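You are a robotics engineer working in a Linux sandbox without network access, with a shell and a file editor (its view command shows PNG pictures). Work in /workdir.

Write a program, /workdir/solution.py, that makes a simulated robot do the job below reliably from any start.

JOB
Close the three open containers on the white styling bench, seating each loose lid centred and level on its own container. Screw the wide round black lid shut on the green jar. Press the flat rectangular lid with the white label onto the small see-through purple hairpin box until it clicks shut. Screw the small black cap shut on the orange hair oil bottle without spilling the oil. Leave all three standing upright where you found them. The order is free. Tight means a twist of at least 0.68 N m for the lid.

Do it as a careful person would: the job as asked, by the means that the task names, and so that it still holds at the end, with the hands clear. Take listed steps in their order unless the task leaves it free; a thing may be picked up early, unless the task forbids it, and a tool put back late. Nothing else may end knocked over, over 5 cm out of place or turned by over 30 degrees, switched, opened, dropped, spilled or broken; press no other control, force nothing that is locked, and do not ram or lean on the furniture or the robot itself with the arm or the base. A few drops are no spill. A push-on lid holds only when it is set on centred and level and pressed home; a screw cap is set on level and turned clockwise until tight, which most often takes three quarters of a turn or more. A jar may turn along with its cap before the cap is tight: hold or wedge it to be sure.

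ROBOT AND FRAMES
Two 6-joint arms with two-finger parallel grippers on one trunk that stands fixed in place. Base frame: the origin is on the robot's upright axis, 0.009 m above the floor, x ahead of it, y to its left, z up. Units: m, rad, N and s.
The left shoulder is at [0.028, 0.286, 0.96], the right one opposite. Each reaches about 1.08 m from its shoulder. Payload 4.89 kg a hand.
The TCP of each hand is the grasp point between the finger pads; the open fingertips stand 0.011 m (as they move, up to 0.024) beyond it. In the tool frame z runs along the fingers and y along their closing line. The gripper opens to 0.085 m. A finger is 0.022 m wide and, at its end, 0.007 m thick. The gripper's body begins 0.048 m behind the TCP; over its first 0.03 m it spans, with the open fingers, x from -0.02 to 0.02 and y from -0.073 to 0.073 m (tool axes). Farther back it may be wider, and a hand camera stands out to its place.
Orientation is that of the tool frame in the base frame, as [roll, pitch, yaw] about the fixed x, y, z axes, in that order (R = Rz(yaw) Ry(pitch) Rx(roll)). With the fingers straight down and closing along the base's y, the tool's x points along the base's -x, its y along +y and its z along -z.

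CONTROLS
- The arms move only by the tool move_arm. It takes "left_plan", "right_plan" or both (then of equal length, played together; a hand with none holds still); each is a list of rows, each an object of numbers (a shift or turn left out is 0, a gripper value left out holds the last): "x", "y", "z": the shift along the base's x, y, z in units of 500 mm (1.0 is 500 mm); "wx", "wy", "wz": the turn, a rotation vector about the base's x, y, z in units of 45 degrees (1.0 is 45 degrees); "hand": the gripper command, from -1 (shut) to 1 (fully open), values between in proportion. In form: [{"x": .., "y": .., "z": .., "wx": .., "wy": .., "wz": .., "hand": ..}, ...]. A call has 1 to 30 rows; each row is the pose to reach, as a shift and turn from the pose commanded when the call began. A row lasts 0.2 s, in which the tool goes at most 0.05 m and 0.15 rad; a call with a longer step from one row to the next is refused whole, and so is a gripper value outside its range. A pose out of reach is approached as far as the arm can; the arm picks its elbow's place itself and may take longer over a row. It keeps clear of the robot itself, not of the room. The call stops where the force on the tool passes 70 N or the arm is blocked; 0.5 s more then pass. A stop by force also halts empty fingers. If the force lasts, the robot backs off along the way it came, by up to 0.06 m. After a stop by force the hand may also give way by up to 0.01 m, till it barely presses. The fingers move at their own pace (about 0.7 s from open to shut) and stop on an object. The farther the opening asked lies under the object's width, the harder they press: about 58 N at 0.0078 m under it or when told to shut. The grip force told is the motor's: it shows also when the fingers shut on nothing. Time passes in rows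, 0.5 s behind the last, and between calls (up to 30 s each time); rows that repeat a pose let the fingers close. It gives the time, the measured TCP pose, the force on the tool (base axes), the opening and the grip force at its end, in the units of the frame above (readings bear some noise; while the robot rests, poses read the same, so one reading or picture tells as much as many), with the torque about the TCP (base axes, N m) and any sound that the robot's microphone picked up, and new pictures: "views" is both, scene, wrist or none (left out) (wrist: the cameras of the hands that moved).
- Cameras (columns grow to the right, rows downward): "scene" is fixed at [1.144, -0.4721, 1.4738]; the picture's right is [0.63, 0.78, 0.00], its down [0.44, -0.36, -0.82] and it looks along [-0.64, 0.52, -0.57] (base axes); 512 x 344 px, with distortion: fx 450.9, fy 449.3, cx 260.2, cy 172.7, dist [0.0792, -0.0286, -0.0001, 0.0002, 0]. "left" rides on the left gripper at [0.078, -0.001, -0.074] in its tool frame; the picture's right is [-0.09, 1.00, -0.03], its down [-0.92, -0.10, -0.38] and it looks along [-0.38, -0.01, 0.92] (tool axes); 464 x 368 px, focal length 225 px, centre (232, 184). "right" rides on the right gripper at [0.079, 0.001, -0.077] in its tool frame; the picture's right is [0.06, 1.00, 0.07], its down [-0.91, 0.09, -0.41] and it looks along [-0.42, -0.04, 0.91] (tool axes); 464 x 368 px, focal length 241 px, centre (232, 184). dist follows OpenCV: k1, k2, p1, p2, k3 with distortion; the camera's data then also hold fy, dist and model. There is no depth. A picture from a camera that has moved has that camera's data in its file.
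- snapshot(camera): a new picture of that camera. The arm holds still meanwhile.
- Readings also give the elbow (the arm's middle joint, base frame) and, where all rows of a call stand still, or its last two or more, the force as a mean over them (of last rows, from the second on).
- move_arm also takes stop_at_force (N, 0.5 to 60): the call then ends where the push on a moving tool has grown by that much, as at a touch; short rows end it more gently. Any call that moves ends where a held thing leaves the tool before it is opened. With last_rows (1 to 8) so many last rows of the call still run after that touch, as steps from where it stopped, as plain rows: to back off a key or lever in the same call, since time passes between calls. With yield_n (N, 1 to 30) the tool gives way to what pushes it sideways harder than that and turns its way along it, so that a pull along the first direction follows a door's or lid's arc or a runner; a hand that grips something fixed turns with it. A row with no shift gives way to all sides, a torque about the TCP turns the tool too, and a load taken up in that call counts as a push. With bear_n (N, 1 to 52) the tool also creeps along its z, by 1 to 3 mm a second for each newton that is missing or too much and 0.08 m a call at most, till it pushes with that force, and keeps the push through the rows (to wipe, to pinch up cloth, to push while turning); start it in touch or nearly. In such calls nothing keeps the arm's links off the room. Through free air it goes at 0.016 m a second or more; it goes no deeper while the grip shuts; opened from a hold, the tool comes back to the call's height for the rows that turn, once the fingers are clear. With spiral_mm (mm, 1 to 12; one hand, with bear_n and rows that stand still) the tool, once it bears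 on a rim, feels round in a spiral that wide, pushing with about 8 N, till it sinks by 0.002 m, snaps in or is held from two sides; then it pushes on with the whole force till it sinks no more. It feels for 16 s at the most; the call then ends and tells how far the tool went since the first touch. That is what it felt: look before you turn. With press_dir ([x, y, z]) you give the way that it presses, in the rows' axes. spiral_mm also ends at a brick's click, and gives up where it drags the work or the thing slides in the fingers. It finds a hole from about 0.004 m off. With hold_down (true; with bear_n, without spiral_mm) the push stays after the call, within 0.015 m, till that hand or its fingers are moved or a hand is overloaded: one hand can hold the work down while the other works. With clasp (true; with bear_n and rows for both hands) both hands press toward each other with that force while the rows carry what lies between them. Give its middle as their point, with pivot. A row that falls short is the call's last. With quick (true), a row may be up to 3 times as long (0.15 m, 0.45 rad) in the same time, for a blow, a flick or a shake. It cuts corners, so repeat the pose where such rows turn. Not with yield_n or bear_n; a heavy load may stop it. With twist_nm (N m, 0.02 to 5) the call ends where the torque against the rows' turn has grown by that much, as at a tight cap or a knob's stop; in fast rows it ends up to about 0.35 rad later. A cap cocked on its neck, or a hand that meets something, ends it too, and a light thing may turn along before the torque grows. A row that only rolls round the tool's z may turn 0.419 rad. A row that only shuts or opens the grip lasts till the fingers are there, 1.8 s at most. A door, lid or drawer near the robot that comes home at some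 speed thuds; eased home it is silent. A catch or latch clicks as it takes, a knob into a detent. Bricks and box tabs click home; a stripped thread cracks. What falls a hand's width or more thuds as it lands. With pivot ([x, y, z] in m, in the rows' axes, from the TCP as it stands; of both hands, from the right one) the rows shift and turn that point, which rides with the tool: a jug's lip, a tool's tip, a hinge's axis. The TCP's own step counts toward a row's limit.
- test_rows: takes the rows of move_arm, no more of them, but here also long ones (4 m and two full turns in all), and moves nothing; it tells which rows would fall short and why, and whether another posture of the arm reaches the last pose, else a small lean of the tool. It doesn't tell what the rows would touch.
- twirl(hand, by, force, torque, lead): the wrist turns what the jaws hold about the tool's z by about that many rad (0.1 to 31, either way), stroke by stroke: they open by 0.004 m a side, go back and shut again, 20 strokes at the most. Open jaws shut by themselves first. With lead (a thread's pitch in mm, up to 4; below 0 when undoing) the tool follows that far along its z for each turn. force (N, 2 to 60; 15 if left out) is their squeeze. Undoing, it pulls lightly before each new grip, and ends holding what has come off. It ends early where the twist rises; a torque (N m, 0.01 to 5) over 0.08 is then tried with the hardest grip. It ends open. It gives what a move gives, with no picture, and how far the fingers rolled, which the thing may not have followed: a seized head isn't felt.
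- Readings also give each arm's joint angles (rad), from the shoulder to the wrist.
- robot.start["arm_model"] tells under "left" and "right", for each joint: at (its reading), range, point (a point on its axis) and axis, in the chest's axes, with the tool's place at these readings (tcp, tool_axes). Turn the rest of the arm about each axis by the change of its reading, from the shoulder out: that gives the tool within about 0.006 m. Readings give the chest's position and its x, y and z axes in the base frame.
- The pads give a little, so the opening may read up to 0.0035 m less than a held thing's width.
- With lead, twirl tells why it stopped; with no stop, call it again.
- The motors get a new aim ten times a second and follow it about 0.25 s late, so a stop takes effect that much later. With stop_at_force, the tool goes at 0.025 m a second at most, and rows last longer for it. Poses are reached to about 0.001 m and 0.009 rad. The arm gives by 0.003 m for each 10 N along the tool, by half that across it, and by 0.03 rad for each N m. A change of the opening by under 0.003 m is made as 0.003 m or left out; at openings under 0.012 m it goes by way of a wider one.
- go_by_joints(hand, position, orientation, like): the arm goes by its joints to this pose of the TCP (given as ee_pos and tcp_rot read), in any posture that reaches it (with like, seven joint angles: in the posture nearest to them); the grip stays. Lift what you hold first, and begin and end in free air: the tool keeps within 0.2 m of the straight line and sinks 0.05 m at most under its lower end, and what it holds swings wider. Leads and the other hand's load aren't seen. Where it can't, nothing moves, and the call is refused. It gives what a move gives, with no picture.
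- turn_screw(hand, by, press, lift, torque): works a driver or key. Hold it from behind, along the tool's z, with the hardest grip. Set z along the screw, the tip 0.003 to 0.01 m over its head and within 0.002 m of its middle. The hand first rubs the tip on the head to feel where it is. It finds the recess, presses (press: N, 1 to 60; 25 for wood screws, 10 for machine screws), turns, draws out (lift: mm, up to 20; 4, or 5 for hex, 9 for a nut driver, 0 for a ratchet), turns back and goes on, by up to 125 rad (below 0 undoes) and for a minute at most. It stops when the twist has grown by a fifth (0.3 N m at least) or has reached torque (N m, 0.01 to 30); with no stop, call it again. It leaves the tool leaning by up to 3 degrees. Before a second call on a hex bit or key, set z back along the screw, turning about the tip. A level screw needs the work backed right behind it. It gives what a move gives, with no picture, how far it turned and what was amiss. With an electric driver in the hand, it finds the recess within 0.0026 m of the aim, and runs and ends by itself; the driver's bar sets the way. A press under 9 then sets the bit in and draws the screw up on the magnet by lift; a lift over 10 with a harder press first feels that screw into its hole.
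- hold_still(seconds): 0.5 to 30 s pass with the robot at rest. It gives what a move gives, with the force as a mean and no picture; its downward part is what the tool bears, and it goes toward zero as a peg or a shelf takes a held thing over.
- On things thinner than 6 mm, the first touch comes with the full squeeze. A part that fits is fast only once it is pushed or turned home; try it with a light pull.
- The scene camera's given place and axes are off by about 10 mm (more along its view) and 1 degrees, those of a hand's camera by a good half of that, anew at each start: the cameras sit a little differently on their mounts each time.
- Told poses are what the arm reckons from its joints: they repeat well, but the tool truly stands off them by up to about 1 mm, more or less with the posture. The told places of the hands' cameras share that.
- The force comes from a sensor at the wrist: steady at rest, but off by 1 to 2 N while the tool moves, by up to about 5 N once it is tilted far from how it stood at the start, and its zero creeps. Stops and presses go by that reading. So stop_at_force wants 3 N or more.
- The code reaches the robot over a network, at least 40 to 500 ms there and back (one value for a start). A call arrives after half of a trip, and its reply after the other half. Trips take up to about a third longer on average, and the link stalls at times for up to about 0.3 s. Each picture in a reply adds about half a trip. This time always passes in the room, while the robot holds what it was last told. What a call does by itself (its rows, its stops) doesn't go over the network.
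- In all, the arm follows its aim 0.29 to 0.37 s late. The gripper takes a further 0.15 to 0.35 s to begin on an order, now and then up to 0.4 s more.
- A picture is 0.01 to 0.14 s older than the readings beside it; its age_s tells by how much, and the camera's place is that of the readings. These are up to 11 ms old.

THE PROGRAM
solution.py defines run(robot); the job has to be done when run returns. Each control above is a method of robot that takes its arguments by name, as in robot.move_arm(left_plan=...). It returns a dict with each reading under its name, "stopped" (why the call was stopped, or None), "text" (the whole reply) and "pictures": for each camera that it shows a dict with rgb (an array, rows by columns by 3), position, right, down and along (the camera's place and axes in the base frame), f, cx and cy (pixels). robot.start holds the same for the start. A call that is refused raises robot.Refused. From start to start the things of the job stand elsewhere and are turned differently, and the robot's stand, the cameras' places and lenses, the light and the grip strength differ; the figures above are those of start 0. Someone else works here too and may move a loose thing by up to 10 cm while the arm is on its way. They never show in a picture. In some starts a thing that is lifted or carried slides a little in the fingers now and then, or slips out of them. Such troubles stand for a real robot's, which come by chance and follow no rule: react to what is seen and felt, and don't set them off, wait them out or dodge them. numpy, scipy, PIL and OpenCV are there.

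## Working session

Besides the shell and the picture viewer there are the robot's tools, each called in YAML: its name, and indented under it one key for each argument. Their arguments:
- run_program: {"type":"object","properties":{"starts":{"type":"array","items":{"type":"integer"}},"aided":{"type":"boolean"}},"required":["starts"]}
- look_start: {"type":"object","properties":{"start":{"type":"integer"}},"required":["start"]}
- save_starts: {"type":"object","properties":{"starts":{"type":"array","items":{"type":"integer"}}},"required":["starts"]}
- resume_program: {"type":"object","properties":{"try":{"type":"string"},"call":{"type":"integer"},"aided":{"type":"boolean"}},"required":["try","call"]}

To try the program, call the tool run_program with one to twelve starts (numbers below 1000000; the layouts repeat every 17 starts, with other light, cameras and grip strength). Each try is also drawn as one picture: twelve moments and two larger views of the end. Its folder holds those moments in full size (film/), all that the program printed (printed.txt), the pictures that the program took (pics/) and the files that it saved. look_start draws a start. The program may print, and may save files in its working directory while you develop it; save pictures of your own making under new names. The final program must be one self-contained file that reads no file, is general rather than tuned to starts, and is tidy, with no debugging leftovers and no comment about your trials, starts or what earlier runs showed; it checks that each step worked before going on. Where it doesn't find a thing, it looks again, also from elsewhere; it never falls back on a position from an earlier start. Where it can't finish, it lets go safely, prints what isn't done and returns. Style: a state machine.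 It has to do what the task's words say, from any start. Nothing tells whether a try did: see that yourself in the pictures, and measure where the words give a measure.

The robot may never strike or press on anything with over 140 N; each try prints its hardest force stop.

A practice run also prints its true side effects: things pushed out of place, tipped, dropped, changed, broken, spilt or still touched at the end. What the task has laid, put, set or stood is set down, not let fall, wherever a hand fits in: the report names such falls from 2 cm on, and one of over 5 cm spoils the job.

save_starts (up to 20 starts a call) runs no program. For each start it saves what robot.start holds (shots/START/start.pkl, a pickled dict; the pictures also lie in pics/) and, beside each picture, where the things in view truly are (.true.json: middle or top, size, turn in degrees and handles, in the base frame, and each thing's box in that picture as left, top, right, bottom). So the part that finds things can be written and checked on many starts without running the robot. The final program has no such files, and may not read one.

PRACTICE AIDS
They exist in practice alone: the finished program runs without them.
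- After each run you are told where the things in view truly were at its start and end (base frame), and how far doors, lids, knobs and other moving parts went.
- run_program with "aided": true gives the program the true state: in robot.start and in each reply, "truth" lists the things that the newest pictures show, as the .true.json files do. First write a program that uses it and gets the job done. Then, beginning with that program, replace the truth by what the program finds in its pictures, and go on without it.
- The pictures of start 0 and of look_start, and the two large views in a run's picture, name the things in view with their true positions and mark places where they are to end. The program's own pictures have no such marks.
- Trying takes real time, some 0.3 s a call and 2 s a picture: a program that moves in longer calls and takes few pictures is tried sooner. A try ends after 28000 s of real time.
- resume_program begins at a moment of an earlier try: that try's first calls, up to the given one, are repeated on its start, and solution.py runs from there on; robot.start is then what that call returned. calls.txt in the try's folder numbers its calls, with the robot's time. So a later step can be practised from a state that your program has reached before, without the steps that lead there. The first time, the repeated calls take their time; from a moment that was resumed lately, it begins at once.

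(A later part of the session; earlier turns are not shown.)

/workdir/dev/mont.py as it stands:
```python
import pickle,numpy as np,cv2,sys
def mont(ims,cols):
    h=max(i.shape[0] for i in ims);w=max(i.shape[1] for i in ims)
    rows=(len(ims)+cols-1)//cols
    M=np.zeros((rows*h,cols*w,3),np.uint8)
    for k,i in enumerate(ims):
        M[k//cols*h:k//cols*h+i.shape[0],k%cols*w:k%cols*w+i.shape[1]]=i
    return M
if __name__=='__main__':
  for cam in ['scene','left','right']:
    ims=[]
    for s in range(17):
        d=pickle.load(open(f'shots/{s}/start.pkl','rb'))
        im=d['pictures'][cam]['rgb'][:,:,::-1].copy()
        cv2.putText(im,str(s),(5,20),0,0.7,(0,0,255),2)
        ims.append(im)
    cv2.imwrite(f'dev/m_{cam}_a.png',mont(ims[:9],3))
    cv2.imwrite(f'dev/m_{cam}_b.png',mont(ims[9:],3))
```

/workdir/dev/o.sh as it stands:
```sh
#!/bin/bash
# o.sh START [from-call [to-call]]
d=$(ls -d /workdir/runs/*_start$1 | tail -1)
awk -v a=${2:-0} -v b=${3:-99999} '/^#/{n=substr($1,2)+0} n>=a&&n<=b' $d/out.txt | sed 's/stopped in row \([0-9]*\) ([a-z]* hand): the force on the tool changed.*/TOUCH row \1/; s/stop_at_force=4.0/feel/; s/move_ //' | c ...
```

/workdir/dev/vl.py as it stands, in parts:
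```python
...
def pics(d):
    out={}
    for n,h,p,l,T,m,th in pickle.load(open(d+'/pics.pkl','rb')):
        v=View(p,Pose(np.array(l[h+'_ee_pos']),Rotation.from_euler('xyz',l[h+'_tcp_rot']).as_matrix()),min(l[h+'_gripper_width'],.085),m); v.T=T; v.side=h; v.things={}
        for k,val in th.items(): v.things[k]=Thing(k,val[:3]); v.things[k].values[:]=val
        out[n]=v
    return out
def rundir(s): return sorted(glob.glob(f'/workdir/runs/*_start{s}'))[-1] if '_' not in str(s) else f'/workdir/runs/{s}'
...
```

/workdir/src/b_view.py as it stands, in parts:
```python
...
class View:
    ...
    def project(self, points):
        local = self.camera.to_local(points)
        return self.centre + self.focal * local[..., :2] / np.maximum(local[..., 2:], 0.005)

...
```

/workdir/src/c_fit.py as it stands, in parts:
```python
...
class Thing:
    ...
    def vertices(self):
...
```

run_program:
  starts: [0,1,2,3,4,5,6,7,8,9,11,12]
  aided: true

```text
start 0: the program ran to its end; ended at 558 s after 248 calls; force stops 0; side effects: none; picture: runs/017_start0/film.png
truly, at the start (base frame, m): hair clay jar middle [0.84, -0.009, 0.895], turned 30.0 degrees; hairpin box middle [0.685, -0.252, 0.888], turned -82.0 degrees; hair oil bottle middle [0.768, 0.126, 0.936], turned -57.0 degrees; lid middle [0.702, 0.268, 0.877], turned -88.0 degrees; hairpin middle [0.674, -0.253, 0.871], turned -87.0 degrees; hairpin middle [0.685, -0.252, 0.871], turned -83.0 degrees; hairpin middle [0.697, -0.25, 0.871], turned -79.0 degrees; lid middle [0.736, 0.022, 0.874], turned -65.0 degrees; brush pot middle [0.812, 0.334, 0.937], turned -43.0 degrees; hairpin box lid middle [0.747, -0.125, 0.87], turned -40.0 degrees
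truly, at the end (base frame, m): hair clay jar middle [0.841, -0.009, 0.895], turned 20.0 degrees; hairpin box middle [0.685, -0.252, 0.888], turned -82.0 degrees; hair oil bottle middle [0.77, 0.125, 0.936], turned -72.0 degrees; hairpin box lid middle [0.685, -0.252, 0.914], turned -82.0 degrees; brush pot middle [0.812, 0.334, 0.937], turned -43.0 degrees; hairpin middle [0.674, -0.253, 0.871], turned -87.0 degrees; hairpin middle [0.685, -0.252, 0.871], turned -83.0 degrees; hairpin middle [0.697, -0.25, 0.871], turned -79.0 degrees; lid middle [0.77, 0.125, 0.999], turned -11.0 degrees
truly, parts that move: purple clip jaw turns from 0 (shut) to 32 (open) degrees: -0 at the start, -0 to -0 on the way, -0 at the end; teal clip jaw turns from 0 (shut) to 32 (open) degrees: -0 at the start, -0 to -0 on the way, -0 at the end; teal straightener arm turns from -6 (shut) to 0 (open) degrees: -6 at the start, -6 to -6 on the way, -6 at the end; curling tong lever turns from 0 (shut) to 22 (open) degrees: -0 at the start, -0 to -0 on the way, -0 at the end; teal straightener switch turns from -10 (shut) to 10 (open) degrees: -10 at the start, -10 to -10 on the way, -10 at the end; curling tong switch turns from -10 (shut) to 10 (open) degrees: -10 at the start, -10 to -10 on the way, -10 at the end; orange clip jaw turns from 0 (shut) to 32 (open) degrees: -0 at the start, -0 to -0 on the way, -0 at the end; roller drawer slides from 0 (shut) to 403 (open) mm: 0 at the start, 0 to 0 on the way, 0 at the end
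closed {'bottle', 'jar', 'box'} away []

start 1: the program ran to its end; ended at 140 s after 69 calls; force stops 0; side effects: the hand isn't clear of pin box/cap; picture: runs/017_start1/film.png
truly, at the start (base frame, m): hair clay jar middle [0.87, -0.141, 0.824], turned 46.0 degrees; hairpin box middle [0.889, -0.484, 0.818], turned -84.0 degrees; hair oil bottle middle [0.757, 0.154, 0.861], turned -103.0 degrees; lid middle [0.733, 0.244, 0.808], turned -104.0 degrees; lid middle [0.721, -0.017, 0.805], turned -90.0 degrees; brush pot middle [0.718, -0.517, 0.871], turned 78.0 degrees; hairpin box lid middle [0.733, -0.129, 0.801], turned -135.0 degrees
truly, at the end (base frame, m): hair clay jar middle [0.87, -0.141, 0.824], turned 46.0 degrees; hairpin box middle [0.889, -0.484, 0.818], turned -84.0 degrees; hair oil bottle middle [0.757, 0.154, 0.861], turned -103.0 degrees; hairpin box lid middle [0.897, -0.485, 0.841], turned -81.0 degrees; hairpin middle [0.889, -0.484, 0.803], turned -85.0 degrees; hairpin middle [0.878, -0.485, 0.803], turned -89.0 degrees; hairpin middle [0.901, -0.483, 0.803], turned -81.0 degrees; hair roller middle [1.004, -0.525, 0.819], turned 74.0 degrees; hair roller middle [1.005, -0.594, 0.819], turned 135.0 degrees; roller tray middle [1.029, -0.557, 0.815], turned -86.0 degrees; brush pot middle [0.718, -0.517, 0.871], turned 78.0 degrees; hair roller middle [1.07, -0.524, 0.819], turned 177.0 degrees; purple clip jaw middle [1.007, -0.294, 0.812], turned to -0.0 degrees (shut 0.0, open 32.0); sectioning clip middle [1.007, -0.294, 0.8], turned 90.0 degrees; orange clip jaw middle [1.057, -0.257, 0.812], turned to -0.0 degrees (shut 0.0, open 32.0); sectioning clip middle [1.058, -0.257, 0.8], turned -100.0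 degrees
truly, parts that move: teal straightener arm turns from -6 (shut) to 0 (open) degrees: -6 at the start, -6 to -6 on the way, -6 at the end; curling tong lever turns from 0 (shut) to 22 (open) degrees: -0 at the start, -0 to -0 on the way, -0 at the end; curling tong switch turns from -10 (shut) to 10 (open) degrees: -10 at the start, -10 to -10 on the way, -10 at the end; brush drawer slides from 0 (shut) to 407 (open) mm: 0 at the start, 0 to 0 on the way, 0 at the end; teal clip jaw turns from 0 (shut) to 32 (open) degrees: -0 at the start, -0 to -0 on the way, -0 at the end; teal straightener switch turns from -10 (shut) to 10 (open) degrees: -10 at the start, -10 to -10 on the way, -10 at the end; purple clip jaw turns from 0 (shut) to 32 (open) degrees: -0 at the start, -0 to -0 on the way, -0 at the end; orange clip jaw turns from 0 (shut) to 32 (open) degrees: -0 at the start, -0 to -0 on the way, -0 at the end
setback: the right hand was stopped: stopped in row 16 (right hand): the held thing left the tool; the commanded pose is now the measured one
closed set() away []

start 2: the program ran to its end; ended at 578 s after 231 calls; force stops 0; side effects: none; picture: runs/017_start2/film.png
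truly, at the start (base frame, m): hair clay jar middle [0.886, 0.112, 0.848], turned -63.0 degrees; hairpin box middle [0.857, -0.145, 0.842], turned 94.0 degrees; hair oil bottle middle [0.809, 0.225, 0.887], turned 119.0 degrees; lid middle [0.78, 0.333, 0.831], turned -71.0 degrees; lid middle [0.776, 0.087, 0.829], turned -85.0 degrees; hairpin box lid middle [0.785, -0.026, 0.825], turned -135.0 degrees; hairpin middle [0.846, -0.146, 0.826], turned 97.0 degrees; hairpin middle [0.857, -0.145, 0.826], turned 93.0 degrees
truly, at the end (base frame, m): hair clay jar middle [0.886, 0.113, 0.848], turned -71.0 degrees; hairpin box middle [0.857, -0.145, 0.842], turned 94.0 degrees; hair oil bottle middle [0.81, 0.224, 0.887], turned 106.0 degrees; brush pot middle [0.824, -0.381, 0.892], turned -49.0 degrees; lid middle [0.81, 0.224, 0.945], turned 6.0 degrees
truly, parts that move: teal straightener arm turns from -6 (shut) to 0 (open) degrees: -6 at the start, -6 to -6 on the way, -6 at the end; curling tong lever turns from 0 (shut) to 22 (open) degrees: -0 at the start, -0 to -0 on the way, -0 at the end; teal clip jaw turns from 0 (shut) to 32 (open) degrees: -0 at the start, -0 to -0 on the way, -0 at the end; purple clip jaw turns from 0 (shut) to 32 (open) degrees: -0 at the start, -0 to -0 on the way, -0 at the end; orange clip jaw turns from 0 (shut) to 32 (open) degrees: -0 at the start, -0 to -0 on the way, -0 at the end; roller drawer slides from 0 (shut) to 361 (open) mm: 0 at the start, 0 to 0 on the way, 0 at the end
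closed {'box', 'bottle', 'jar'} away []

start 3: the program ran to its end; ended at 552 s after 239 calls; force stops 0; side effects: none; picture: runs/017_start3/film.png
truly, at the start (base frame, m): hair clay jar middle [0.872, -0.263, 0.816], turned -86.0 degrees; hairpin box middle [0.892, -0.437, 0.81], turned 106.0 degrees; hair oil bottle middle [0.907, -0.093, 0.853], turned 2.0 degrees; lid middle [0.774, 0.037, 0.8], turned -128.0 degrees; hairpin box lid middle [0.753, -0.299, 0.793], turned -125.0 degrees; brush pot middle [0.875, 0.085, 0.861], turned -167.0 degrees
truly, at the end (base frame, m): hair clay jar middle [0.872, -0.263, 0.816], turned -86.0 degrees; hairpin box middle [0.893, -0.438, 0.81], turned 105.0 degrees; hair oil bottle middle [0.909, -0.093, 0.853], turned 2.0 degrees; hairpin box lid middle [0.893, -0.438, 0.833], turned -74.0 degrees
truly, parts that move: teal straightener switch turns from -10 (shut) to 10 (open) degrees: -10 at the start, -10 to -10 on the way, -10 at the end; teal straightener arm turns from -6 (shut) to 0 (open) degrees: -6 at the start, -6 to -6 on the way, -6 at the end; curling tong switch turns from -10 (shut) to 10 (open) degrees: -10 at the start, -10 to -10 on the way, -10 at the end; curling tong lever turns from 0 (shut) to 22 (open) degrees: -0 at the start, -0 to -0 on the way, -0 at the end; brush drawer slides from 0 (shut) to 365 (open) mm: 0 at the start, 0 to 0 on the way, 0 at the end; purple clip jaw turns from 0 (shut) to 32 (open) degrees: -0 at the start, -0 to -0 on the way, -0 at the end; orange clip jaw turns from 0 (shut) to 32 (open) degrees: -0 at the start, -0 to -0 on the way, -0 at the end; teal clip jaw turns from 0 (shut) to 32 (open) degrees: -0 at the start, -0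 to -0 on the way, -0 at the end
closed {'jar', 'box', 'bottle'} away []

start 4: the program ran to its end; ended at 138 s after 70 calls; force stops 0; side effects: the hand isn't clear of pin box/cap; picture: runs/017_start4/film.png
truly, at the start (base frame, m): hair clay jar middle [0.877, -0.011, 0.945], turned -177.0 degrees; hairpin box middle [0.85, -0.232, 0.937], turned 162.0 degrees; hair oil bottle middle [0.757, -0.062, 0.987], turned -86.0 degrees; hairpin box lid middle [0.742, -0.175, 0.918], turned -101.0 degrees; brush pot middle [0.81, -0.412, 0.992], turned 34.0 degrees
truly, at the end (base frame, m): hair clay jar middle [0.877, -0.011, 0.945], turned -177.0 degrees; hairpin box middle [0.85, -0.233, 0.937], turned 162.0 degrees; hair oil bottle middle [0.757, -0.062, 0.987], turned -86.0 degrees; hairpin box lid middle [0.826, -0.216, 0.964], turned -176.0 degrees; hairpin middle [0.85, -0.233, 0.92], turned 161.0 degrees; hairpin middle [0.854, -0.222, 0.92], turned 157.0 degrees; purple clip jaw middle [0.993, -0.298, 0.93], turned to -0.0 degrees (shut 0.0, open 32.0); brush pot middle [0.81, -0.412, 0.992], turned 34.0 degrees; sectioning clip middle [0.994, -0.298, 0.916], turned 157.0 degrees; teal clip jaw middle [1.033, -0.212, 0.93], turned to -0.0 degrees (shut 0.0, open 32.0); sectioning clip middle [1.033, -0.212, 0.916], turned 42.0 degrees; orange clip jaw middle [1.066, -0.255, 0.93], turned to -0.0 degrees (shut 0.0, open 32.0); sectioning clip middle [1.066, -0.255, 0.916], turned -121.0 degrees; roller drawer middle [0.93, -0.2, 0.763], slid to 0.0 (shut 0.0, open 0.401); hair roller middle [1.001, -0.434, 0.936], turned 32.0 degrees; hair roller middle [0.957, -0.486, 0.936], turned 93.0 degrees
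truly, parts that move: purple clip jaw turns from 0 (shut) to 32 (open) degrees: -0 at the start, -0 to -0 on the way, -0 at the end; teal clip jaw turns from 0 (shut) to 32 (open) degrees: -0 at the start, -0 to -0 on the way, -0 at the end; teal straightener arm turns from -6 (shut) to 0 (open) degrees: -6 at the start, -6 to -6 on the way, -6 at the end; curling tong lever turns from 0 (shut) to 22 (open) degrees: -0 at the start, -0 to -0 on the way, -0 at the end; curling tong switch turns from -10 (shut) to 10 (open) degrees: -10 at the start, -10 to -10 on the way, -10 at the end; teal straightener switch turns from -10 (shut) to 10 (open) degrees: -10 at the start, -10 to -10 on the way, -10 at the end; orange clip jaw turns from 0 (shut) to 32 (open) degrees: -0 at the start, -0 to -0 on the way, -0 at the end; roller drawer slides from 0 (shut) to 401 (open) mm: 0 at the start, 0 to 0 on the way, 0 at the end
setback: the right hand was stopped: stopped in row 16 (right hand): the held thing left the tool; the commanded pose is now the measured one
closed set() away []

start 5: the program ran to its end; ended at 578 s after 243 calls; force stops 0; side effects: none; picture: runs/017_start5/film.png
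truly, at the start (base frame, m): hair clay jar middle [0.863, -0.138, 0.716], turned 94.0 degrees; hairpin box middle [0.846, -0.332, 0.71], turned 139.0 degrees; hair oil bottle middle [0.833, 0.007, 0.748], turned 1.0 degrees; lid middle [0.75, 0.124, 0.702], turned -69.0 degrees; hairpin box lid middle [0.751, -0.21, 0.696], turned -58.0 degrees; brush pot middle [0.856, 0.16, 0.751], turned 112.0 degrees
truly, at the end (base frame, m): hair clay jar middle [0.863, -0.139, 0.716], turned 76.0 degrees; hairpin box middle [0.845, -0.332, 0.71], turned 139.0 degrees; hair oil bottle middle [0.834, 0.006, 0.748], turned -16.0 degrees; hairpin box lid middle [0.845, -0.332, 0.731], turned -41.0 degrees
truly, parts that move: teal straightener switch turns from -10 (shut) to 10 (open) degrees: -10 at the start, -10 to -10 on the way, -10 at the end; teal straightener arm turns from -6 (shut) to 0 (open) degrees: -6 at the start, -6 to -6 on the way, -6 at the end; curling tong lever turns from 0 (shut) to 22 (open) degrees: -0 at the start, -0 to -0 on the way, -0 at the end; curling tong switch turns from -10 (shut) to 10 (open) degrees: -10 at the start, -10 to -10 on the way, -10 at the end; brush drawer slides from 0 (shut) to 354 (open) mm: 0 at the start, 0 to 0 on the way, 0 at the end; red dryer heat switch turns from -10 (shut) to 10 (open) degrees: -10 at the start, -10 to -10 on the way, -10 at the end; red dryer power switch turns from -10 (shut) to 10 (open) degrees: -10 at the start, -10 to -10 on the way, -10 at the end; teal clip jaw turns from 0 (shut) to 32 (open) degrees: -0 at the start, -0 to -0 on the way, -0 at the end
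closed {'box', 'jar', 'bottle'} away []

start 6: the program ran to its end; ended at 529 s after 237 calls; force stops 0; side effects: none; picture: runs/017_start6/film.png
truly, at the start (base frame, m): hair clay jar middle [0.851, -0.285, 0.818], turned -158.0 degrees; hairpin box middle [0.78, -0.436, 0.812], turned -65.0 degrees; hair oil bottle middle [0.887, -0.054, 0.856], turned -61.0 degrees; lid middle [0.769, 0.056, 0.802], turned -134.0 degrees; lid middle [0.729, -0.032, 0.799], turned -48.0 degrees; hairpin middle [0.771, -0.44, 0.797], turned -70.0 degrees; hairpin middle [0.781, -0.436, 0.797], turned -66.0 degrees; hairpin box lid middle [0.766, -0.252, 0.795], turned -111.0 degrees; hairpin middle [0.79, -0.431, 0.797], turned -62.0 degrees
truly, at the end (base frame, m): hair clay jar middle [0.852, -0.285, 0.818], turned -170.0 degrees; hairpin box middle [0.781, -0.436, 0.812], turned -66.0 degrees; hair oil bottle middle [0.89, -0.052, 0.856], turned -80.0 degrees; hairpin box lid middle [0.781, -0.436, 0.835], turned -66.0 degrees; hairpin middle [0.771, -0.441, 0.797], turned -71.0 degrees; hairpin middle [0.781, -0.437, 0.797], turned -66.0 degrees; hairpin middle [0.79, -0.432, 0.797], turned -62.0 degrees; lid middle [0.852, -0.285, 0.841], turned 31.0 degrees; hair roller middle [0.89, -0.561, 0.811], turned 91.0 degrees
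truly, parts that move: teal straightener switch turns from -10 (shut) to 10 (open) degrees: -10 at the start, -10 to -10 on the way, -10 at the end; teal straightener arm turns from -6 (shut) to 0 (open) degrees: -6 at the start, -6 to -6 on the way, -6 at the end; curling tong switch turns from -10 (shut) to 10 (open) degrees: -10 at the start, -10 to -10 on the way, -10 at the end; curling tong lever turns from 0 (shut) to 22 (open) degrees: -0 at the start, -0 to -0 on the way, -0 at the end; brush drawer slides from 0 (shut) to 370 (open) mm: 0 at the start, 0 to 0 on the way, 0 at the end; purple clip jaw turns from 0 (shut) to 32 (open) degrees: -0 at the start, -0 to -0 on the way, -0 at the end; orange clip jaw turns from 0 (shut) to 32 (open) degrees: -0 at the start, -0 to -0 on the way, -0 at the end; teal clip jaw turns from 0 (shut) to 32 (open) degrees: -0 at the start, -0 to -0 on the way, -0 at the end
closed {'bottle', 'box', 'jar'} away []

start 7: the program ran to its end; ended at 151 s after 68 calls; force stops 0; side effects: none; picture: runs/017_start7/film.png
truly, at the start (base frame, m): hair clay jar middle [0.861, -0.101, 0.767], turned -72.0 degrees; hairpin box middle [0.721, -0.388, 0.761], turned -50.0 degrees; hair oil bottle middle [0.72, 0.077, 0.801], turned 80.0 degrees; hairpin middle [0.721, -0.388, 0.747], turned -51.0 degrees; hairpin middle [0.729, -0.381, 0.747], turned -47.0 degrees; brush pot middle [0.75, -0.627, 0.809], turned 116.0 degrees; hairpin box lid middle [0.784, -0.262, 0.745], turned -74.0 degrees; hair roller middle [0.911, -0.533, 0.761], turned 123.0 degrees; lid middle [0.833, 0.051, 0.751], turned -83.0 degrees; hair roller middle [0.946, -0.493, 0.761], turned -133.0 degrees; lid middle [0.766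, -0.033, 0.749], turned -107.0 degrees
truly, at the end (base frame, m): hair clay jar middle [0.861, -0.101, 0.767], turned -72.0 degrees; hairpin box middle [0.721, -0.388, 0.761], turned -50.0 degrees; hair oil bottle middle [0.72, 0.077, 0.801], turned 80.0 degrees; hairpin middle [0.729, -0.381, 0.747], turned -47.0 degrees; hairpin middle [0.721, -0.388, 0.747], turned -51.0 degrees; hairpin middle [0.713, -0.395, 0.747], turned -55.0 degrees; hairpin box lid middle [0.752, -0.324, 0.745], turned -59.0 degrees; hair roller middle [0.911, -0.533, 0.761], turned 123.0 degrees; teal clip jaw middle [0.977, -0.319, 0.755], turned to -0.0 degrees (shut 0.0, open 32.0); sectioning clip middle [0.977, -0.319, 0.744], turned 80.0 degrees; roller drawer middle [0.89, -0.307, 0.618], slid to 0.0 (shut 0.0, open 0.368); purple clip jaw middle [0.996, -0.371, 0.755], turned to -0.0 degrees (shut 0.0, open 32.0); sectioning clip middle [0.996, -0.371, 0.744], turned 93.0 degrees; roller tray middle [0.947, -0.537, 0.757], turned -37.0 degrees; orange clip jaw middle [1.051, -0.361, 0.755], turned to -0.0 degrees (shut 0.0, open 32.0); sectioning clip middle [1.05, -0.361, 0.744], turned -60.0 degrees
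truly, parts that move: teal straightener switch turns from -10 (shut) to 10 (open) degrees: -10 at the start, -10 to -10 on the way, -10 at the end; teal straightener arm turns from -6 (shut) to 0 (open) degrees: -6 at the start, -6 to -6 on the way, -6 at the end; curling tong switch turns from -10 (shut) to 10 (open) degrees: -10 at the start, -10 to -10 on the way, -10 at the end; curling tong lever turns from 0 (shut) to 22 (open) degrees: -0 at the start, -0 to -0 on the way, -0 at the end; brush drawer slides from 0 (shut) to 368 (open) mm: 0 at the start, 0 to 0 on the way, 0 at the end; purple clip jaw turns from 0 (shut) to 32 (open) degrees: -0 at the start, -0 to -0 on the way, -0 at the end; teal clip jaw turns from 0 (shut) to 32 (open) degrees: -0 at the start, -0 to -0 on the way, -0 at the end; orange clip jaw turns from 0 (shut) to 32 (open) degrees: -0 at the start, -0 to -0 on the way, -0 at the end
setback: the right hand was stopped: stopped in row 7 (right hand): the held thing left the tool; the commanded pose is now the measured one
closed set() away []

start 8: the program ran to its end; ended at 570 s after 243 calls; force stops 0; side effects: none; picture: runs/017_start8/film.png
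truly, at the start (base frame, m): hair clay jar middle [0.882, -0.021, 0.859], turned 144.0 degrees; hairpin box middle [0.839, -0.193, 0.852], turned -153.0 degrees; hair oil bottle middle [0.822, 0.233, 0.897], turned 145.0 degrees; lid middle [0.777, 0.335, 0.842], turned -28.0 degrees; hairpin box lid middle [0.758, -0.11, 0.835], turned -49.0 degrees; hairpin middle [0.834, -0.183, 0.836], turned -158.0 degrees; hairpin middle [0.84, -0.193, 0.836], turned -154.0 degrees; lid middle [0.816, 0.1, 0.839], turned -75.0 degrees
truly, at the end (base frame, m): hair clay jar middle [0.882, -0.02, 0.859], turned 130.0 degrees; hairpin box middle [0.839, -0.193, 0.852], turned -153.0 degrees; hair oil bottle middle [0.822, 0.232, 0.897], turned 139.0 degrees; lid middle [0.822, 0.232, 0.956], turned 58.0 degrees
truly, parts that move: teal straightener arm turns from -6 (shut) to 0 (open) degrees: -6 at the start, -6 to -6 on the way, -6 at the end; curling tong lever turns from 0 (shut) to 22 (open) degrees: -0 at the start, -0 to -0 on the way, -0 at the end; teal straightener switch turns from -10 (shut) to 10 (open) degrees: -10 at the start, -10 to -10 on the way, -10 at the end; teal clip jaw turns from 0 (shut) to 32 (open) degrees: -0 at the start, -0 to -0 on the way, -0 at the end; purple clip jaw turns from 0 (shut) to 32 (open) degrees: -0 at the start, -0 to -0 on the way, -0 at the end; orange clip jaw turns from 0 (shut) to 32 (open) degrees: -0 at the start, -0 to -0 on the way, -0 at the end; roller drawer slides from 0 (shut) to 405 (open) mm: 0 at the start, 0 to 0 on the way, 0 at the end
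closed {'jar', 'box', 'bottle'} away []

start 9: the program ran to its end; ended at 224 s after 114 calls; force stops 0; side effects: wax green was pushed out of place; the hand isn't clear of wax green; picture: runs/017_start9/film.png
truly, at the start (base frame, m): hair clay jar middle [0.861, -0.145, 0.921], turned 162.0 degrees; hairpin box middle [0.667, -0.325, 0.914], turned -43.0 degrees; hair oil bottle middle [0.878, 0.306, 0.963], turned -19.0 degrees; hairpin middle [0.66, -0.333, 0.898], turned -48.0 degrees; hairpin middle [0.668, -0.325, 0.898], turned -44.0 degrees; hairpin box lid middle [0.699, -0.222, 0.896], turned -109.0 degrees
truly, at the end (base frame, m): hair clay jar middle [0.682, -0.147, 0.921], turned 158.0 degrees; hairpin box middle [0.666, -0.324, 0.914], turned -45.0 degrees; hair oil bottle middle [0.878, 0.306, 0.963], turned -19.0 degrees; lid middle [0.759, -0.04, 0.9], turned -99.0 degrees; hairpin box lid middle [0.666, -0.324, 0.941], turned 137.0 degrees; hairpin middle [0.661, -0.32, 0.898], turned -41.0 degrees; hairpin middle [0.656, -0.325, 0.899], turned -41.0 degrees; hairpin middle [0.651, -0.328, 0.899], turned -39.0 degrees; teal clip jaw middle [0.941, -0.205, 0.908], turned to -0.0 degrees (shut 0.0, open 32.0); sectioning clip middle [0.941, -0.205, 0.894], turned 52.0 degrees; roller drawer middle [0.872, -0.236, 0.744], slid to 0.0 (shut 0.0, open 0.405); purple clip jaw middle [0.901, -0.33, 0.908], turned to -0.0 degrees (shut 0.0, open 32.0); sectioning clip middle [0.901, -0.33, 0.894], turned 156.0 degrees; lid middle [0.688, 0.194, 0.903], turned -96.0 degrees; brush pot middle [0.885, 0.126, 0.966], turned 110.0 degrees; round brush middle [1.023, -0.05, 0.924], turned 4.0 degrees
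truly, parts that move: purple clip jaw turns from 0 (shut) to 32 (open) degrees: -0 at the start, -0 to -0 on the way, -0 at the end; teal clip jaw turns from 0 (shut) to 32 (open) degrees: -0 at the start, -0 to -0 on the way, -0 at the end; teal straightener arm turns from -6 (shut) to 0 (open) degrees: -6 at the start, -6 to -6 on the way, -6 at the end; curling tong lever turns from 0 (shut) to 22 (open) degrees: -0 at the start, -0 to -0 on the way, -0 at the end; teal straightener switch turns from -10 (shut) to 10 (open) degrees: -10 at the start, -10 to -10 on the way, -10 at the end; curling tong switch turns from -10 (shut) to 10 (open) degrees: -10 at the start, -10 to -10 on the way, -10 at the end; brush drawer slides from 0 (shut) to 405 (open) mm: 0 at the start, 0 to 0 on the way, 0 at the end; orange clip jaw turns from 0 (shut) to 32 (open) degrees: -0 at the start, -0 to -0 on the way, -0 at the end
setback: the hand does not fit round the jar
closed {'box'} away ['jar']

start 11: the program crashed; ended at 528 s after 205 calls; force stops 0; side effects: serum was pushed out of place; serum is still touched; picture: runs/017_start11/film.png
truly, at the start (base frame, m): hair clay jar middle [0.891, -0.061, 0.813], turned -149.0 degrees; hairpin box middle [0.859, -0.252, 0.807], turned 79.0 degrees; hair oil bottle middle [0.904, 0.05, 0.85], turned -96.0 degrees; hairpin box lid middle [0.749, -0.243, 0.791], turned -124.0 degrees; brush pot middle [0.758, 0.041, 0.859], turned 63.0 degrees; lid middle [0.762, 0.164, 0.797], turned -78.0 degrees; hairpin middle [0.847, -0.25, 0.792], turned 82.0 degrees; hairpin middle [0.858, -0.252, 0.792], turned 78.0 degrees; hairpin middle [0.87, -0.254, 0.792], turned 74.0 degrees; lid middle [0.761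, -0.095, 0.795], turned -87.0 degrees
truly, at the end (base frame, m): hair clay jar middle [0.892, -0.06, 0.813], turned -151.0 degrees; hairpin box middle [0.858, -0.253, 0.807], turned 77.0 degrees; hair oil bottle middle [0.745, 0.231, 0.85], turned -96.0 degrees; lid middle [0.762, 0.164, 0.797], turned -78.0 degrees; brush pot middle [0.758, 0.041, 0.859], turned 63.0 degrees; paddle brush middle [1.035, 0.242, 0.804], turned -109.0 degrees; lid middle [0.892, -0.06, 0.835], turned 1.0 degrees; teal straightener arm middle [1.021, 0.529, 0.834], turned to -6.0 degrees (shut -6.0, open 0.0); hair straightener middle [1.021, 0.557, 0.807], turned -90.0 degrees
truly, parts that move: teal straightener arm turns from -6 (shut) to 0 (open) degrees: -6 at the start, -6 to -6 on the way, -6 at the end; teal straightener switch turns from -10 (shut) to 10 (open) degrees: -10 at the start, -10 to -10 on the way, -10 at the end; curling tong lever turns from 0 (shut) to 22 (open) degrees: -0 at the start, -0 to -0 on the way, -0 at the end; curling tong switch turns from -10 (shut) to 10 (open) degrees: -10 at the start, -10 to -10 on the way, -10 at the end; brush drawer slides from 0 (shut) to 394 (open) mm: 0 at the start, 0 to 0 on the way, 0 at the end; purple clip jaw turns from 0 (shut) to 32 (open) degrees: -0 at the start, -0 to -0 on the way, -0 at the end; orange clip jaw turns from 0 (shut) to 32 (open) degrees: -0 at the start, -0 to -0 on the way, -0 at the end; teal clip jaw turns from 0 (shut) to 32 (open) degrees: -0 at the start, -0 to -0 on the way, -0 at the end
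Traceback (most recent call last):
  File "solution.py", line 1471, in run
    try: p.job.run()
         ~~~~~~~~~^^
  File "solution.py", line 1249, in run
    state = state()
  File "solution.py", line 1376, in fetch_lid
    self.take([self.lid.name], grasps[0])
                               ~~~~~~^^^
IndexError: list index out of range

start 12: the program ran to its end; ended at 537 s after 245 calls; force stops 0; side effects: none; picture: runs/017_start12/film.png
truly, at the start (base frame, m): hair clay jar middle [0.835, -0.112, 0.728], turned 43.0 degrees; hairpin box middle [0.757, -0.254, 0.722], turned 11.0 degrees; hair oil bottle middle [0.769, 0.257, 0.761], turned -129.0 degrees; brush pot middle [0.745, 0.444, 0.769], turned -84.0 degrees; lid middle [0.814, 0.186, 0.713], turned -87.0 degrees; hairpin box lid middle [0.75, -0.148, 0.707], turned -57.0 degrees; hairpin middle [0.755, -0.244, 0.708], turned 14.0 degrees; hairpin middle [0.757, -0.254, 0.708], turned 10.0 degrees; lid middle [0.723, 0.035, 0.711], turned -49.0 degrees; paddle brush middle [0.911, 0.199, 0.719], turned -69.0 degrees; teal straightener arm middle [0.966, 0.511, 0.746], turned to -6.0 degrees (shut -6.0, open 0.0)
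truly, at the end (base frame, m): hair clay jar middle [0.836, -0.112, 0.728], turned 39.0 degrees; hairpin box middle [0.757, -0.254, 0.722], turned 11.0 degrees; hair oil bottle middle [0.77, 0.257, 0.761], turned -130.0 degrees; brush pot middle [0.745, 0.444, 0.769], turned -84.0 degrees; lid middle [0.77, 0.257, 0.812], turned 2.0 degrees; hairpin box lid middle [0.757, -0.254, 0.743], turned 11.0 degrees; hairpin middle [0.755, -0.244, 0.708], turned 14.0 degrees
truly, parts that move: teal straightener arm turns from -6 (shut) to 0 (open) degrees: -6 at the start, -6 to -6 on the way, -6 at the end; teal straightener switch turns from -10 (shut) to 10 (open) degrees: -10 at the start, -10 to -10 on the way, -10 at the end; curling tong switch turns from -10 (shut) to 10 (open) degrees: -10 at the start, -10 to -10 on the way, -10 at the end; curling tong lever turns from 0 (shut) to 22 (open) degrees: -0 at the start, -0 to -0 on the way, -0 at the end; brush drawer slides from 0 (shut) to 350 (open) mm: 0 at the start, 0 to 0 on the way, 0 at the end; red dryer heat switch turns from -10 (shut) to 10 (open) degrees: -10 at the start, -10 to -10 on the way, -10 at the end; red dryer power switch turns from -10 (shut) to 10 (open) degrees: -10 at the start, -10 to -10 on the way, -10 at the end; purple clip jaw turns from 0 (shut) to 32 (open) degrees: -0 at the start, -0 to -0 on the way, -0 at the end
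closed {'bottle', 'jar', 'box'} away []
```

```bash
cd /workdir && for s in 1 4 7; do dev/o.sh $s | tail -7 | cut -c1-200; done; dev/o.sh 9 107 | cut -c1-200; dev/o.sh 11 178 | grep -v '^#[0-9]* [lr] n' | cut -c1-200 | head -30; for s in 0 2 3 5 6 8 12 9 11; do echo == $s; dev/o.sh $s | grep -E 'load|depth|closed lid|lid on box|under|twirl' | sed 's/twirl.*fingers/fingers/; s/stopped: the twist.*/TQ/' | tr '\n' ';' | tr -s ' '; echo; done
```

```text
#67 r n1  t=135 p(733.0 -128.4 818.5) yaw45 l0.2 F(0.1 0.3 0.8) Tz0.02 w51.2 g22
#68 look r
  gripped 0.79 (0.7 0.2 0.0) (-0.9 -0.7 21.9) 51.29
  STATE lay_box_lid box
#69 r n16  t=140 p(889.1 -484.1 880.5) yaw96 l0.1 F(0.2 -0.1 0.0) Tz0.01 w46.4 g0 stopped in row 16 (right hand): the held thing left the tool; the commanded pose is now the measured one
PRINT setback: the right hand was stopped: stopped in row 16 (right hand): the held thing left the tool; the commanded pose is now the measured one
PRINT closed set() away []
#68 r n1  t=134 p(741.6 -174.5 937.0) yaw79 l0.3 F(0.4 0.5 0.4) Tz0.00 w50.7 g19
#69 look r TRUE box lid[741 -175 915-922 y-101 t0]
  gripped 0.80 (0.2 0.5 0.0) (-0.2 0.0 22.3) 50.18
  STATE lay_box_lid box
#70 r n17  t=138 p(841.8 -227.1 1003.9) yaw-10 l0.4 F(-0.3 0.0 0.5) Tz-0.01 w44.0 g0 stopped in row 16 (right hand): the held thing left the tool; the commanded pose is now the measured one
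PRINT setback: the right hand was stopped: stopped in row 16 (right hand): the held thing left the tool; the commanded pose is now the measured one
PRINT closed set() away []
#66 r n1  t=148 p(784.6 -261.8 765.0) yaw-75 l0.3 F(-0.4 0.3 0.2) Tz0.00 w46.4 g44
#67 look r TRUE box lid[784 -262 742-749 y-75 t0]
  gripped 0.87 (-0.1 0.7 0.0) (0.5 -0.1 23.1) 45.98
  STATE lay_box_lid box
#68 r n8  t=151 p(733.0 -362.5 817.9) yaw-55 l0.2 F(0.0 0.7 -0.3) Tz0.00 w39.6 g0 stopped in row 7 (right hand): the held thing left the tool; the commanded pose is now the measured one
PRINT setback: the right hand was stopped: stopped in row 7 (right hand): the held thing left the tool; the commanded pose is now the measured one
PRINT closed set() away []
#107 look l
#108 l n30  t=212 p(578.7 -137.6 971.3) yaw-3 l90.0 F(-0.9 0.7 1.4) Tz-0.14 w85.2 g0
#109 l n2  t=214 p(578.5 -137.8 948.0) yaw-2 l90.0 F(-0.9 0.5 1.5) Tz-0.13 w85.2 g0
#110 l n3  t=215 p(616.0 -138.6 948.1) yaw-2 l90.0 F(-1.6 0.7 1.7) Tz-0.17 w85.2 g0
#111 l n16 feel t=219 p(678.8 -142.0 948.2) yaw-3 l89.9 F(-1.5 0.8 1.3) Tz-0.17 w85.2 g0
#112 l n1  t=221 p(678.7 -142.0 948.2) yaw-2 l89.9 F(-1.8 0.8 1.4) Tz-0.18 w69.5 g48
#113 l n1  t=222 p(678.7 -142.0 948.1) yaw-2 l89.9 F(-1.4 1.0 1.1) Tz-0.21 w85.2 g0
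#114 l n13 feel t=224 p(678.3 -142.4 937.2) yaw-2 l90.0 F(-1.2 0.6 1.3) Tz-0.17 w85.2 g0 TOUCH row 7
PRINT setback: the hand does not fit round the jar
PRINT closed {'box'} away ['jar']
#178 look l TRUE bottle[745 231 792-918 y-96 t1]
  load bottle 0.85 0.92 (-0.0 0.2 -0.1) 0.74
  STATE hold_container bottle
#184 look r TRUE bottle[745 231 787-912 y-96 t0]
#186 look r
  STATE fetch_lid bottle
#195 look l
#197 look l
#199 look l
#201 look l
#203 look l
#205 look l
CRASH Traceback (most recent call last):
  File "solution.py", line 1471, in run
    try: p.job.run()
         ~~~~~~~~~^^
  File "solution.py", line 1249, in run
    state = state()
  File "solution.py", line 1376, in fetch_lid
    self.take([self.lid.name], grasps[0])
                               ~~~~~~^^^
IndexError: list index out of range

== 0
 load box lid 0.01 0.87 (-0.4 0.0 3.9) 0.72; box under lid 0.78 (-0.2 -0.4 0.0); lay depth (-0.2 -0.6 3.1); lid on box 0.90 (0.3 -0.0 3.1); press depth (0.3 0.2 6.0); load jar 0.25 0.87 (-2.2 0.4 6.6) 0.92; load jar lid 0.75 0.78 (-0.0 0.1 -0.1) 0.19; seat depth (0.3 -0.1 -8.4);#136 fingers rolled: 4.294 strokes: 4 TQ; closed lid 0.62 (-2.7 -0.5 3.0); load jar lid 0.82 0.83 (-0.7 -0.2 1.2) 2.21; load bottle 0.73 0.82 (-0.1 0.5 -0.6) 0.46; load cap 0.25 0.42 (-0.4 0.1 -0.4) 0.64; seat depth (-0.2 -0.1 -13.8);#221 fingers rolled: 4.869 strokes: 4 TQ; closed lid 0.71 (-0.9 0.5 4.7); load cap 0.64 0.81 (1.0 -0.1 -0.6) 3.20;
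== 2
 load box lid 0.68 0.83 (-0.4 0.3 0.4) 0.35; box under lid 0.80 (0.2 0.3 0.0); lay depth (-0.0 -0.0 3.1); lid on box 0.88 (-0.1 0.1 3.1); press depth (0.2 0.1 5.5); load jar 0.93 0.94 (0.4 -0.1 -0.0) 0.92; load jar lid 0.61 0.79 (0.4 -0.8 -0.5) 0.86; seat depth (0.0 0.4 -7.7);#129 fingers rolled: 4.66 strokes: 4 TQ; closed lid 0.69 (-0.2 0.4 5.6); load jar lid 0.67 0.82 (-1.1 -0.2 1.4) 2.37; load bottle 0.89 0.90 (0.1 0.5 -0.3) 0.45; load cap 0.76 0.87 (-0.0 0.4 0.1) 0.18; seat depth (-0.0 -0.1 -12.5);#203 fingers rolled: 5.131 strokes: 4 TQ; closed lid 0.74 (-2.1 -0.3 3.2); load cap 0.95 0.95 (0.4 0.0 -0.2) 1.30;
== 3
 load box lid 0.88 0.85 (0.2 -0.1 0.1) 0.74; box under lid 0.72 (0.5 -1.2 0.0); lay depth (0.1 0.2 2.9); lid on box 0.88 (0.4 0.1 2.9); press depth (0.1 0.0 5.5); load jar 0.82 0.82 (-0.4 0.5 0.1) 0.74; load jar lid 0.72 0.76 (0.2 -0.1 -0.1) 0.70; seat depth (0.3 0.3 -7.5);#140 fingers rolled: 4.625 strokes: 4 TQ; closed lid 0.65 (0.2 -0.0 3.5); load jar lid 0.79 0.79 (-1.0 -0.3 1.1) 1.96; load bottle 0.88 0.86 (-0.1 -0.2 0.1) 0.09; load cap 0.73 0.70 (0.2 -0.2 -0.2) 0.52; seat depth (-0.1 -0.1 -12.2);#213 fingers rolled: 4.643 strokes: 4 TQ; closed lid 0.72 (-0.2 0.6 4.2); load cap 0.55 0.77 (1.2 0.1 -0.7) 3.41;
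== 5
 load box lid 0.83 0.66 (-0.3 -0.0 -3.3) 6.76; box under lid 0.69 (-0.1 0.2 0.0); lay depth (0.1 0.2 3.5); lid on box 0.89 (0.4 -0.5 3.5); press depth (0.3 -0.1 5.7); load jar 0.84 0.88 (-0.1 -0.1 0.1) 0.37; load jar lid 0.66 0.62 (3.9 0.3 -1.0) 3.82; seat depth (-0.1 0.0 -6.1);#137 fingers rolled: 4.573 strokes: 4 TQ; closed lid 0.56 (-2.1 -0.1 1.3); load jar lid 0.77 0.84 (-1.4 0.0 1.9) 2.45; load bottle 0.86 0.94 (0.0 0.4 0.0) 0.70; load cap 0.68 0.69 (-0.0 0.1 0.4) 0.75; seat depth (0.5 -0.1 -11.3);#216 fingers rolled: 4.869 strokes: 4 TQ; closed lid 0.69 (-1.1 0.7 2.7); load cap 0.81 0.81 (0.1 0.8 -0.0) 1.25;
== 6
 load box lid 0.83 0.88 (0.1 -0.3 -0.4) 0.80; box under lid 0.88 (0.5 -0.3 0.0); lay depth (-0.4 -0.1 3.4); lid on box 0.82 (-0.9 -0.6 3.4); press depth (0.1 -0.1 5.3); load jar 0.72 0.82 (0.4 0.0 0.3) 0.88; load jar lid 0.71 0.75 (0.1 -0.3 0.0) 0.28; seat depth (0.2 0.2 -7.8);#136 fingers rolled: 4.747 strokes: 4 TQ; closed lid 0.58 (-1.7 0.1 2.9); load jar lid 0.79 0.90 (-1.8 -0.2 2.0) 2.81; load bottle 0.83 0.86 (0.1 -0.4 -0.0) 0.46; load cap 0.42 0.50 (-0.5 -0.6 0.4) 0.04; seat depth (-0.1 0.2 -12.3);#210 fingers rolled: 4.712 strokes: 4 TQ; closed lid 0.66 (-1.3 0.4 4.4); load cap 0.36 0.79 (2.1 0.2 -2.2) 3.36;
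== 8
 load box lid 0.86 0.88 (-0.1 0.1 0.2) 0.37; box under lid 0.72 (0.2 -0.5 0.0); lay depth (0.6 0.1 3.6); lid on box 0.86 (-0.1 -0.4 3.6); press depth (0.6 0.1 6.4); load jar 0.75 0.87 (0.1 0.5 0.2) 0.80; load jar lid 0.19 0.89 (0.1 -0.1 -2.9) 0.64; seat depth (0.4 0.1 -7.7);#137 fingers rolled: 4.747 strokes: 4 TQ; closed lid 0.59 (1.7 0.2 3.7); load jar lid 0.59 0.77 (-1.4 -0.4 1.6) 1.61; load bottle 0.01 0.83 (-3.4 9.5 3.3) 4.64; load cap 0.89 0.91 (0.2 -0.2 -0.2) 0.53; seat depth (-0.5 0.3 -14.4);#214 fingers rolled: 4.573 strokes: 4 TQ; closed lid 0.67 (-1.0 0.6 3.8); load cap 0.84 0.89 (0.2 -0.4 -0.3) 1.92;
== 12
 load box lid 0.61 0.88 (0.1 0.6 -0.8) 1.16; box under lid 0.92 (-0.4 0.4 0.0); lay depth (0.4 0.1 4.2); lid on box 0.68 (0.8 -0.9 4.2); press depth (0.3 -0.2 5.5); load jar 0.73 0.87 (-0.3 0.2 -0.3) 0.51; load jar lid 0.69 0.72 (-0.1 0.1 -0.3) 0.12; seat depth (-0.2 -0.0 -6.3);#136 fingers rolled: 4.677 strokes: 4 TQ; closed lid 0.60 (0.6 0.9 5.5); load jar lid 0.76 0.85 (-1.3 -0.0 1.7) 2.48; load bottle 0.71 0.93 (0.4 0.5 0.5) 0.62; load cap 0.65 0.65 (-0.6 0.2 1.1) 0.32; seat depth (-0.6 0.2 -11.0);#215 fingers rolled: 3.927 strokes: 4 TQ; closed lid 0.57 (-0.4 0.6 3.2); load cap 0.55 0.55 (0.1 -0.3 0.2) 1.24;
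== 9
 load box lid 0.79 0.91 (-0.1 -0.4 0.1) 0.50; box under lid 0.76 (0.6 -0.4 0.0); lay depth (-0.5 0.1 2.8); lid on box 0.84 (-1.3 0.2 2.8); press depth (0.1 -0.0 5.8); load jar 0.81 0.93 (-0.1 0.5 -0.2) 1.07;
== 11
 load box lid 0.77 0.90 (-0.3 0.1 -0.0) 0.22; box under lid 0.79 (-0.1 0.5 0.0); lay depth (-0.5 -0.6 2.5); lid on box 0.73 (-0.7 -0.1 2.5); press depth (0.3 -0.3 4.8); load jar 0.75 0.80 (0.0 -0.0 0.2) 0.74; load jar lid 0.71 0.72 (0.1 -0.2 0.1) 0.39; seat depth (-0.3 0.6 -8.4);#138 fingers rolled: 4.66 strokes: 4 TQ; closed lid 0.66 (-0.2 0.2 3.2); load jar lid 0.73 0.78 (-0.8 0.2 1.1) 1.34; load bottle 0.85 0.92 (-0.0 0.2 -0.1) 0.74;
```

```bash
cd /workdir/dev && cat > t2.py <<'EOF'
from vl import *
def cr(v,t,size=170,m=1.5):
    px=v.project(t.vertices()); c=(px.min(0)+px.max(0))/2; r=np.ptp(px,axis=0).max()/2*m; k=size/2/r
    A=np.array([[k,0,size/2-k*c[0]],[0,k,size/2-k*c[1]]]); return cv2.warpAffine(v.rgb.astype(np.uint8)[:,:,::-1],A,(size,size),flags=cv2.INTER_CUBIC)
ims=[]
for s in (0,2,3,5,6,8,9,11,12,10):
    P=pics(rundir(s)); ns=sorted(P)[20:]
    # box x2, lid x2, confirm, gripped, load, on box
    v=[P[n] for n in ns[:8]]
    ims+=[cr(v[0],v[4].things['box']),cr(v[2],v[4].things['box lid']),cr(v[3],v[4].things['box lid']),cr(v[7],v[7].things['box lid'])]
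cv2.imwrite('a.png',mont(ims,8))
EOF
python3 t2.py
```

```text
(no output)
```

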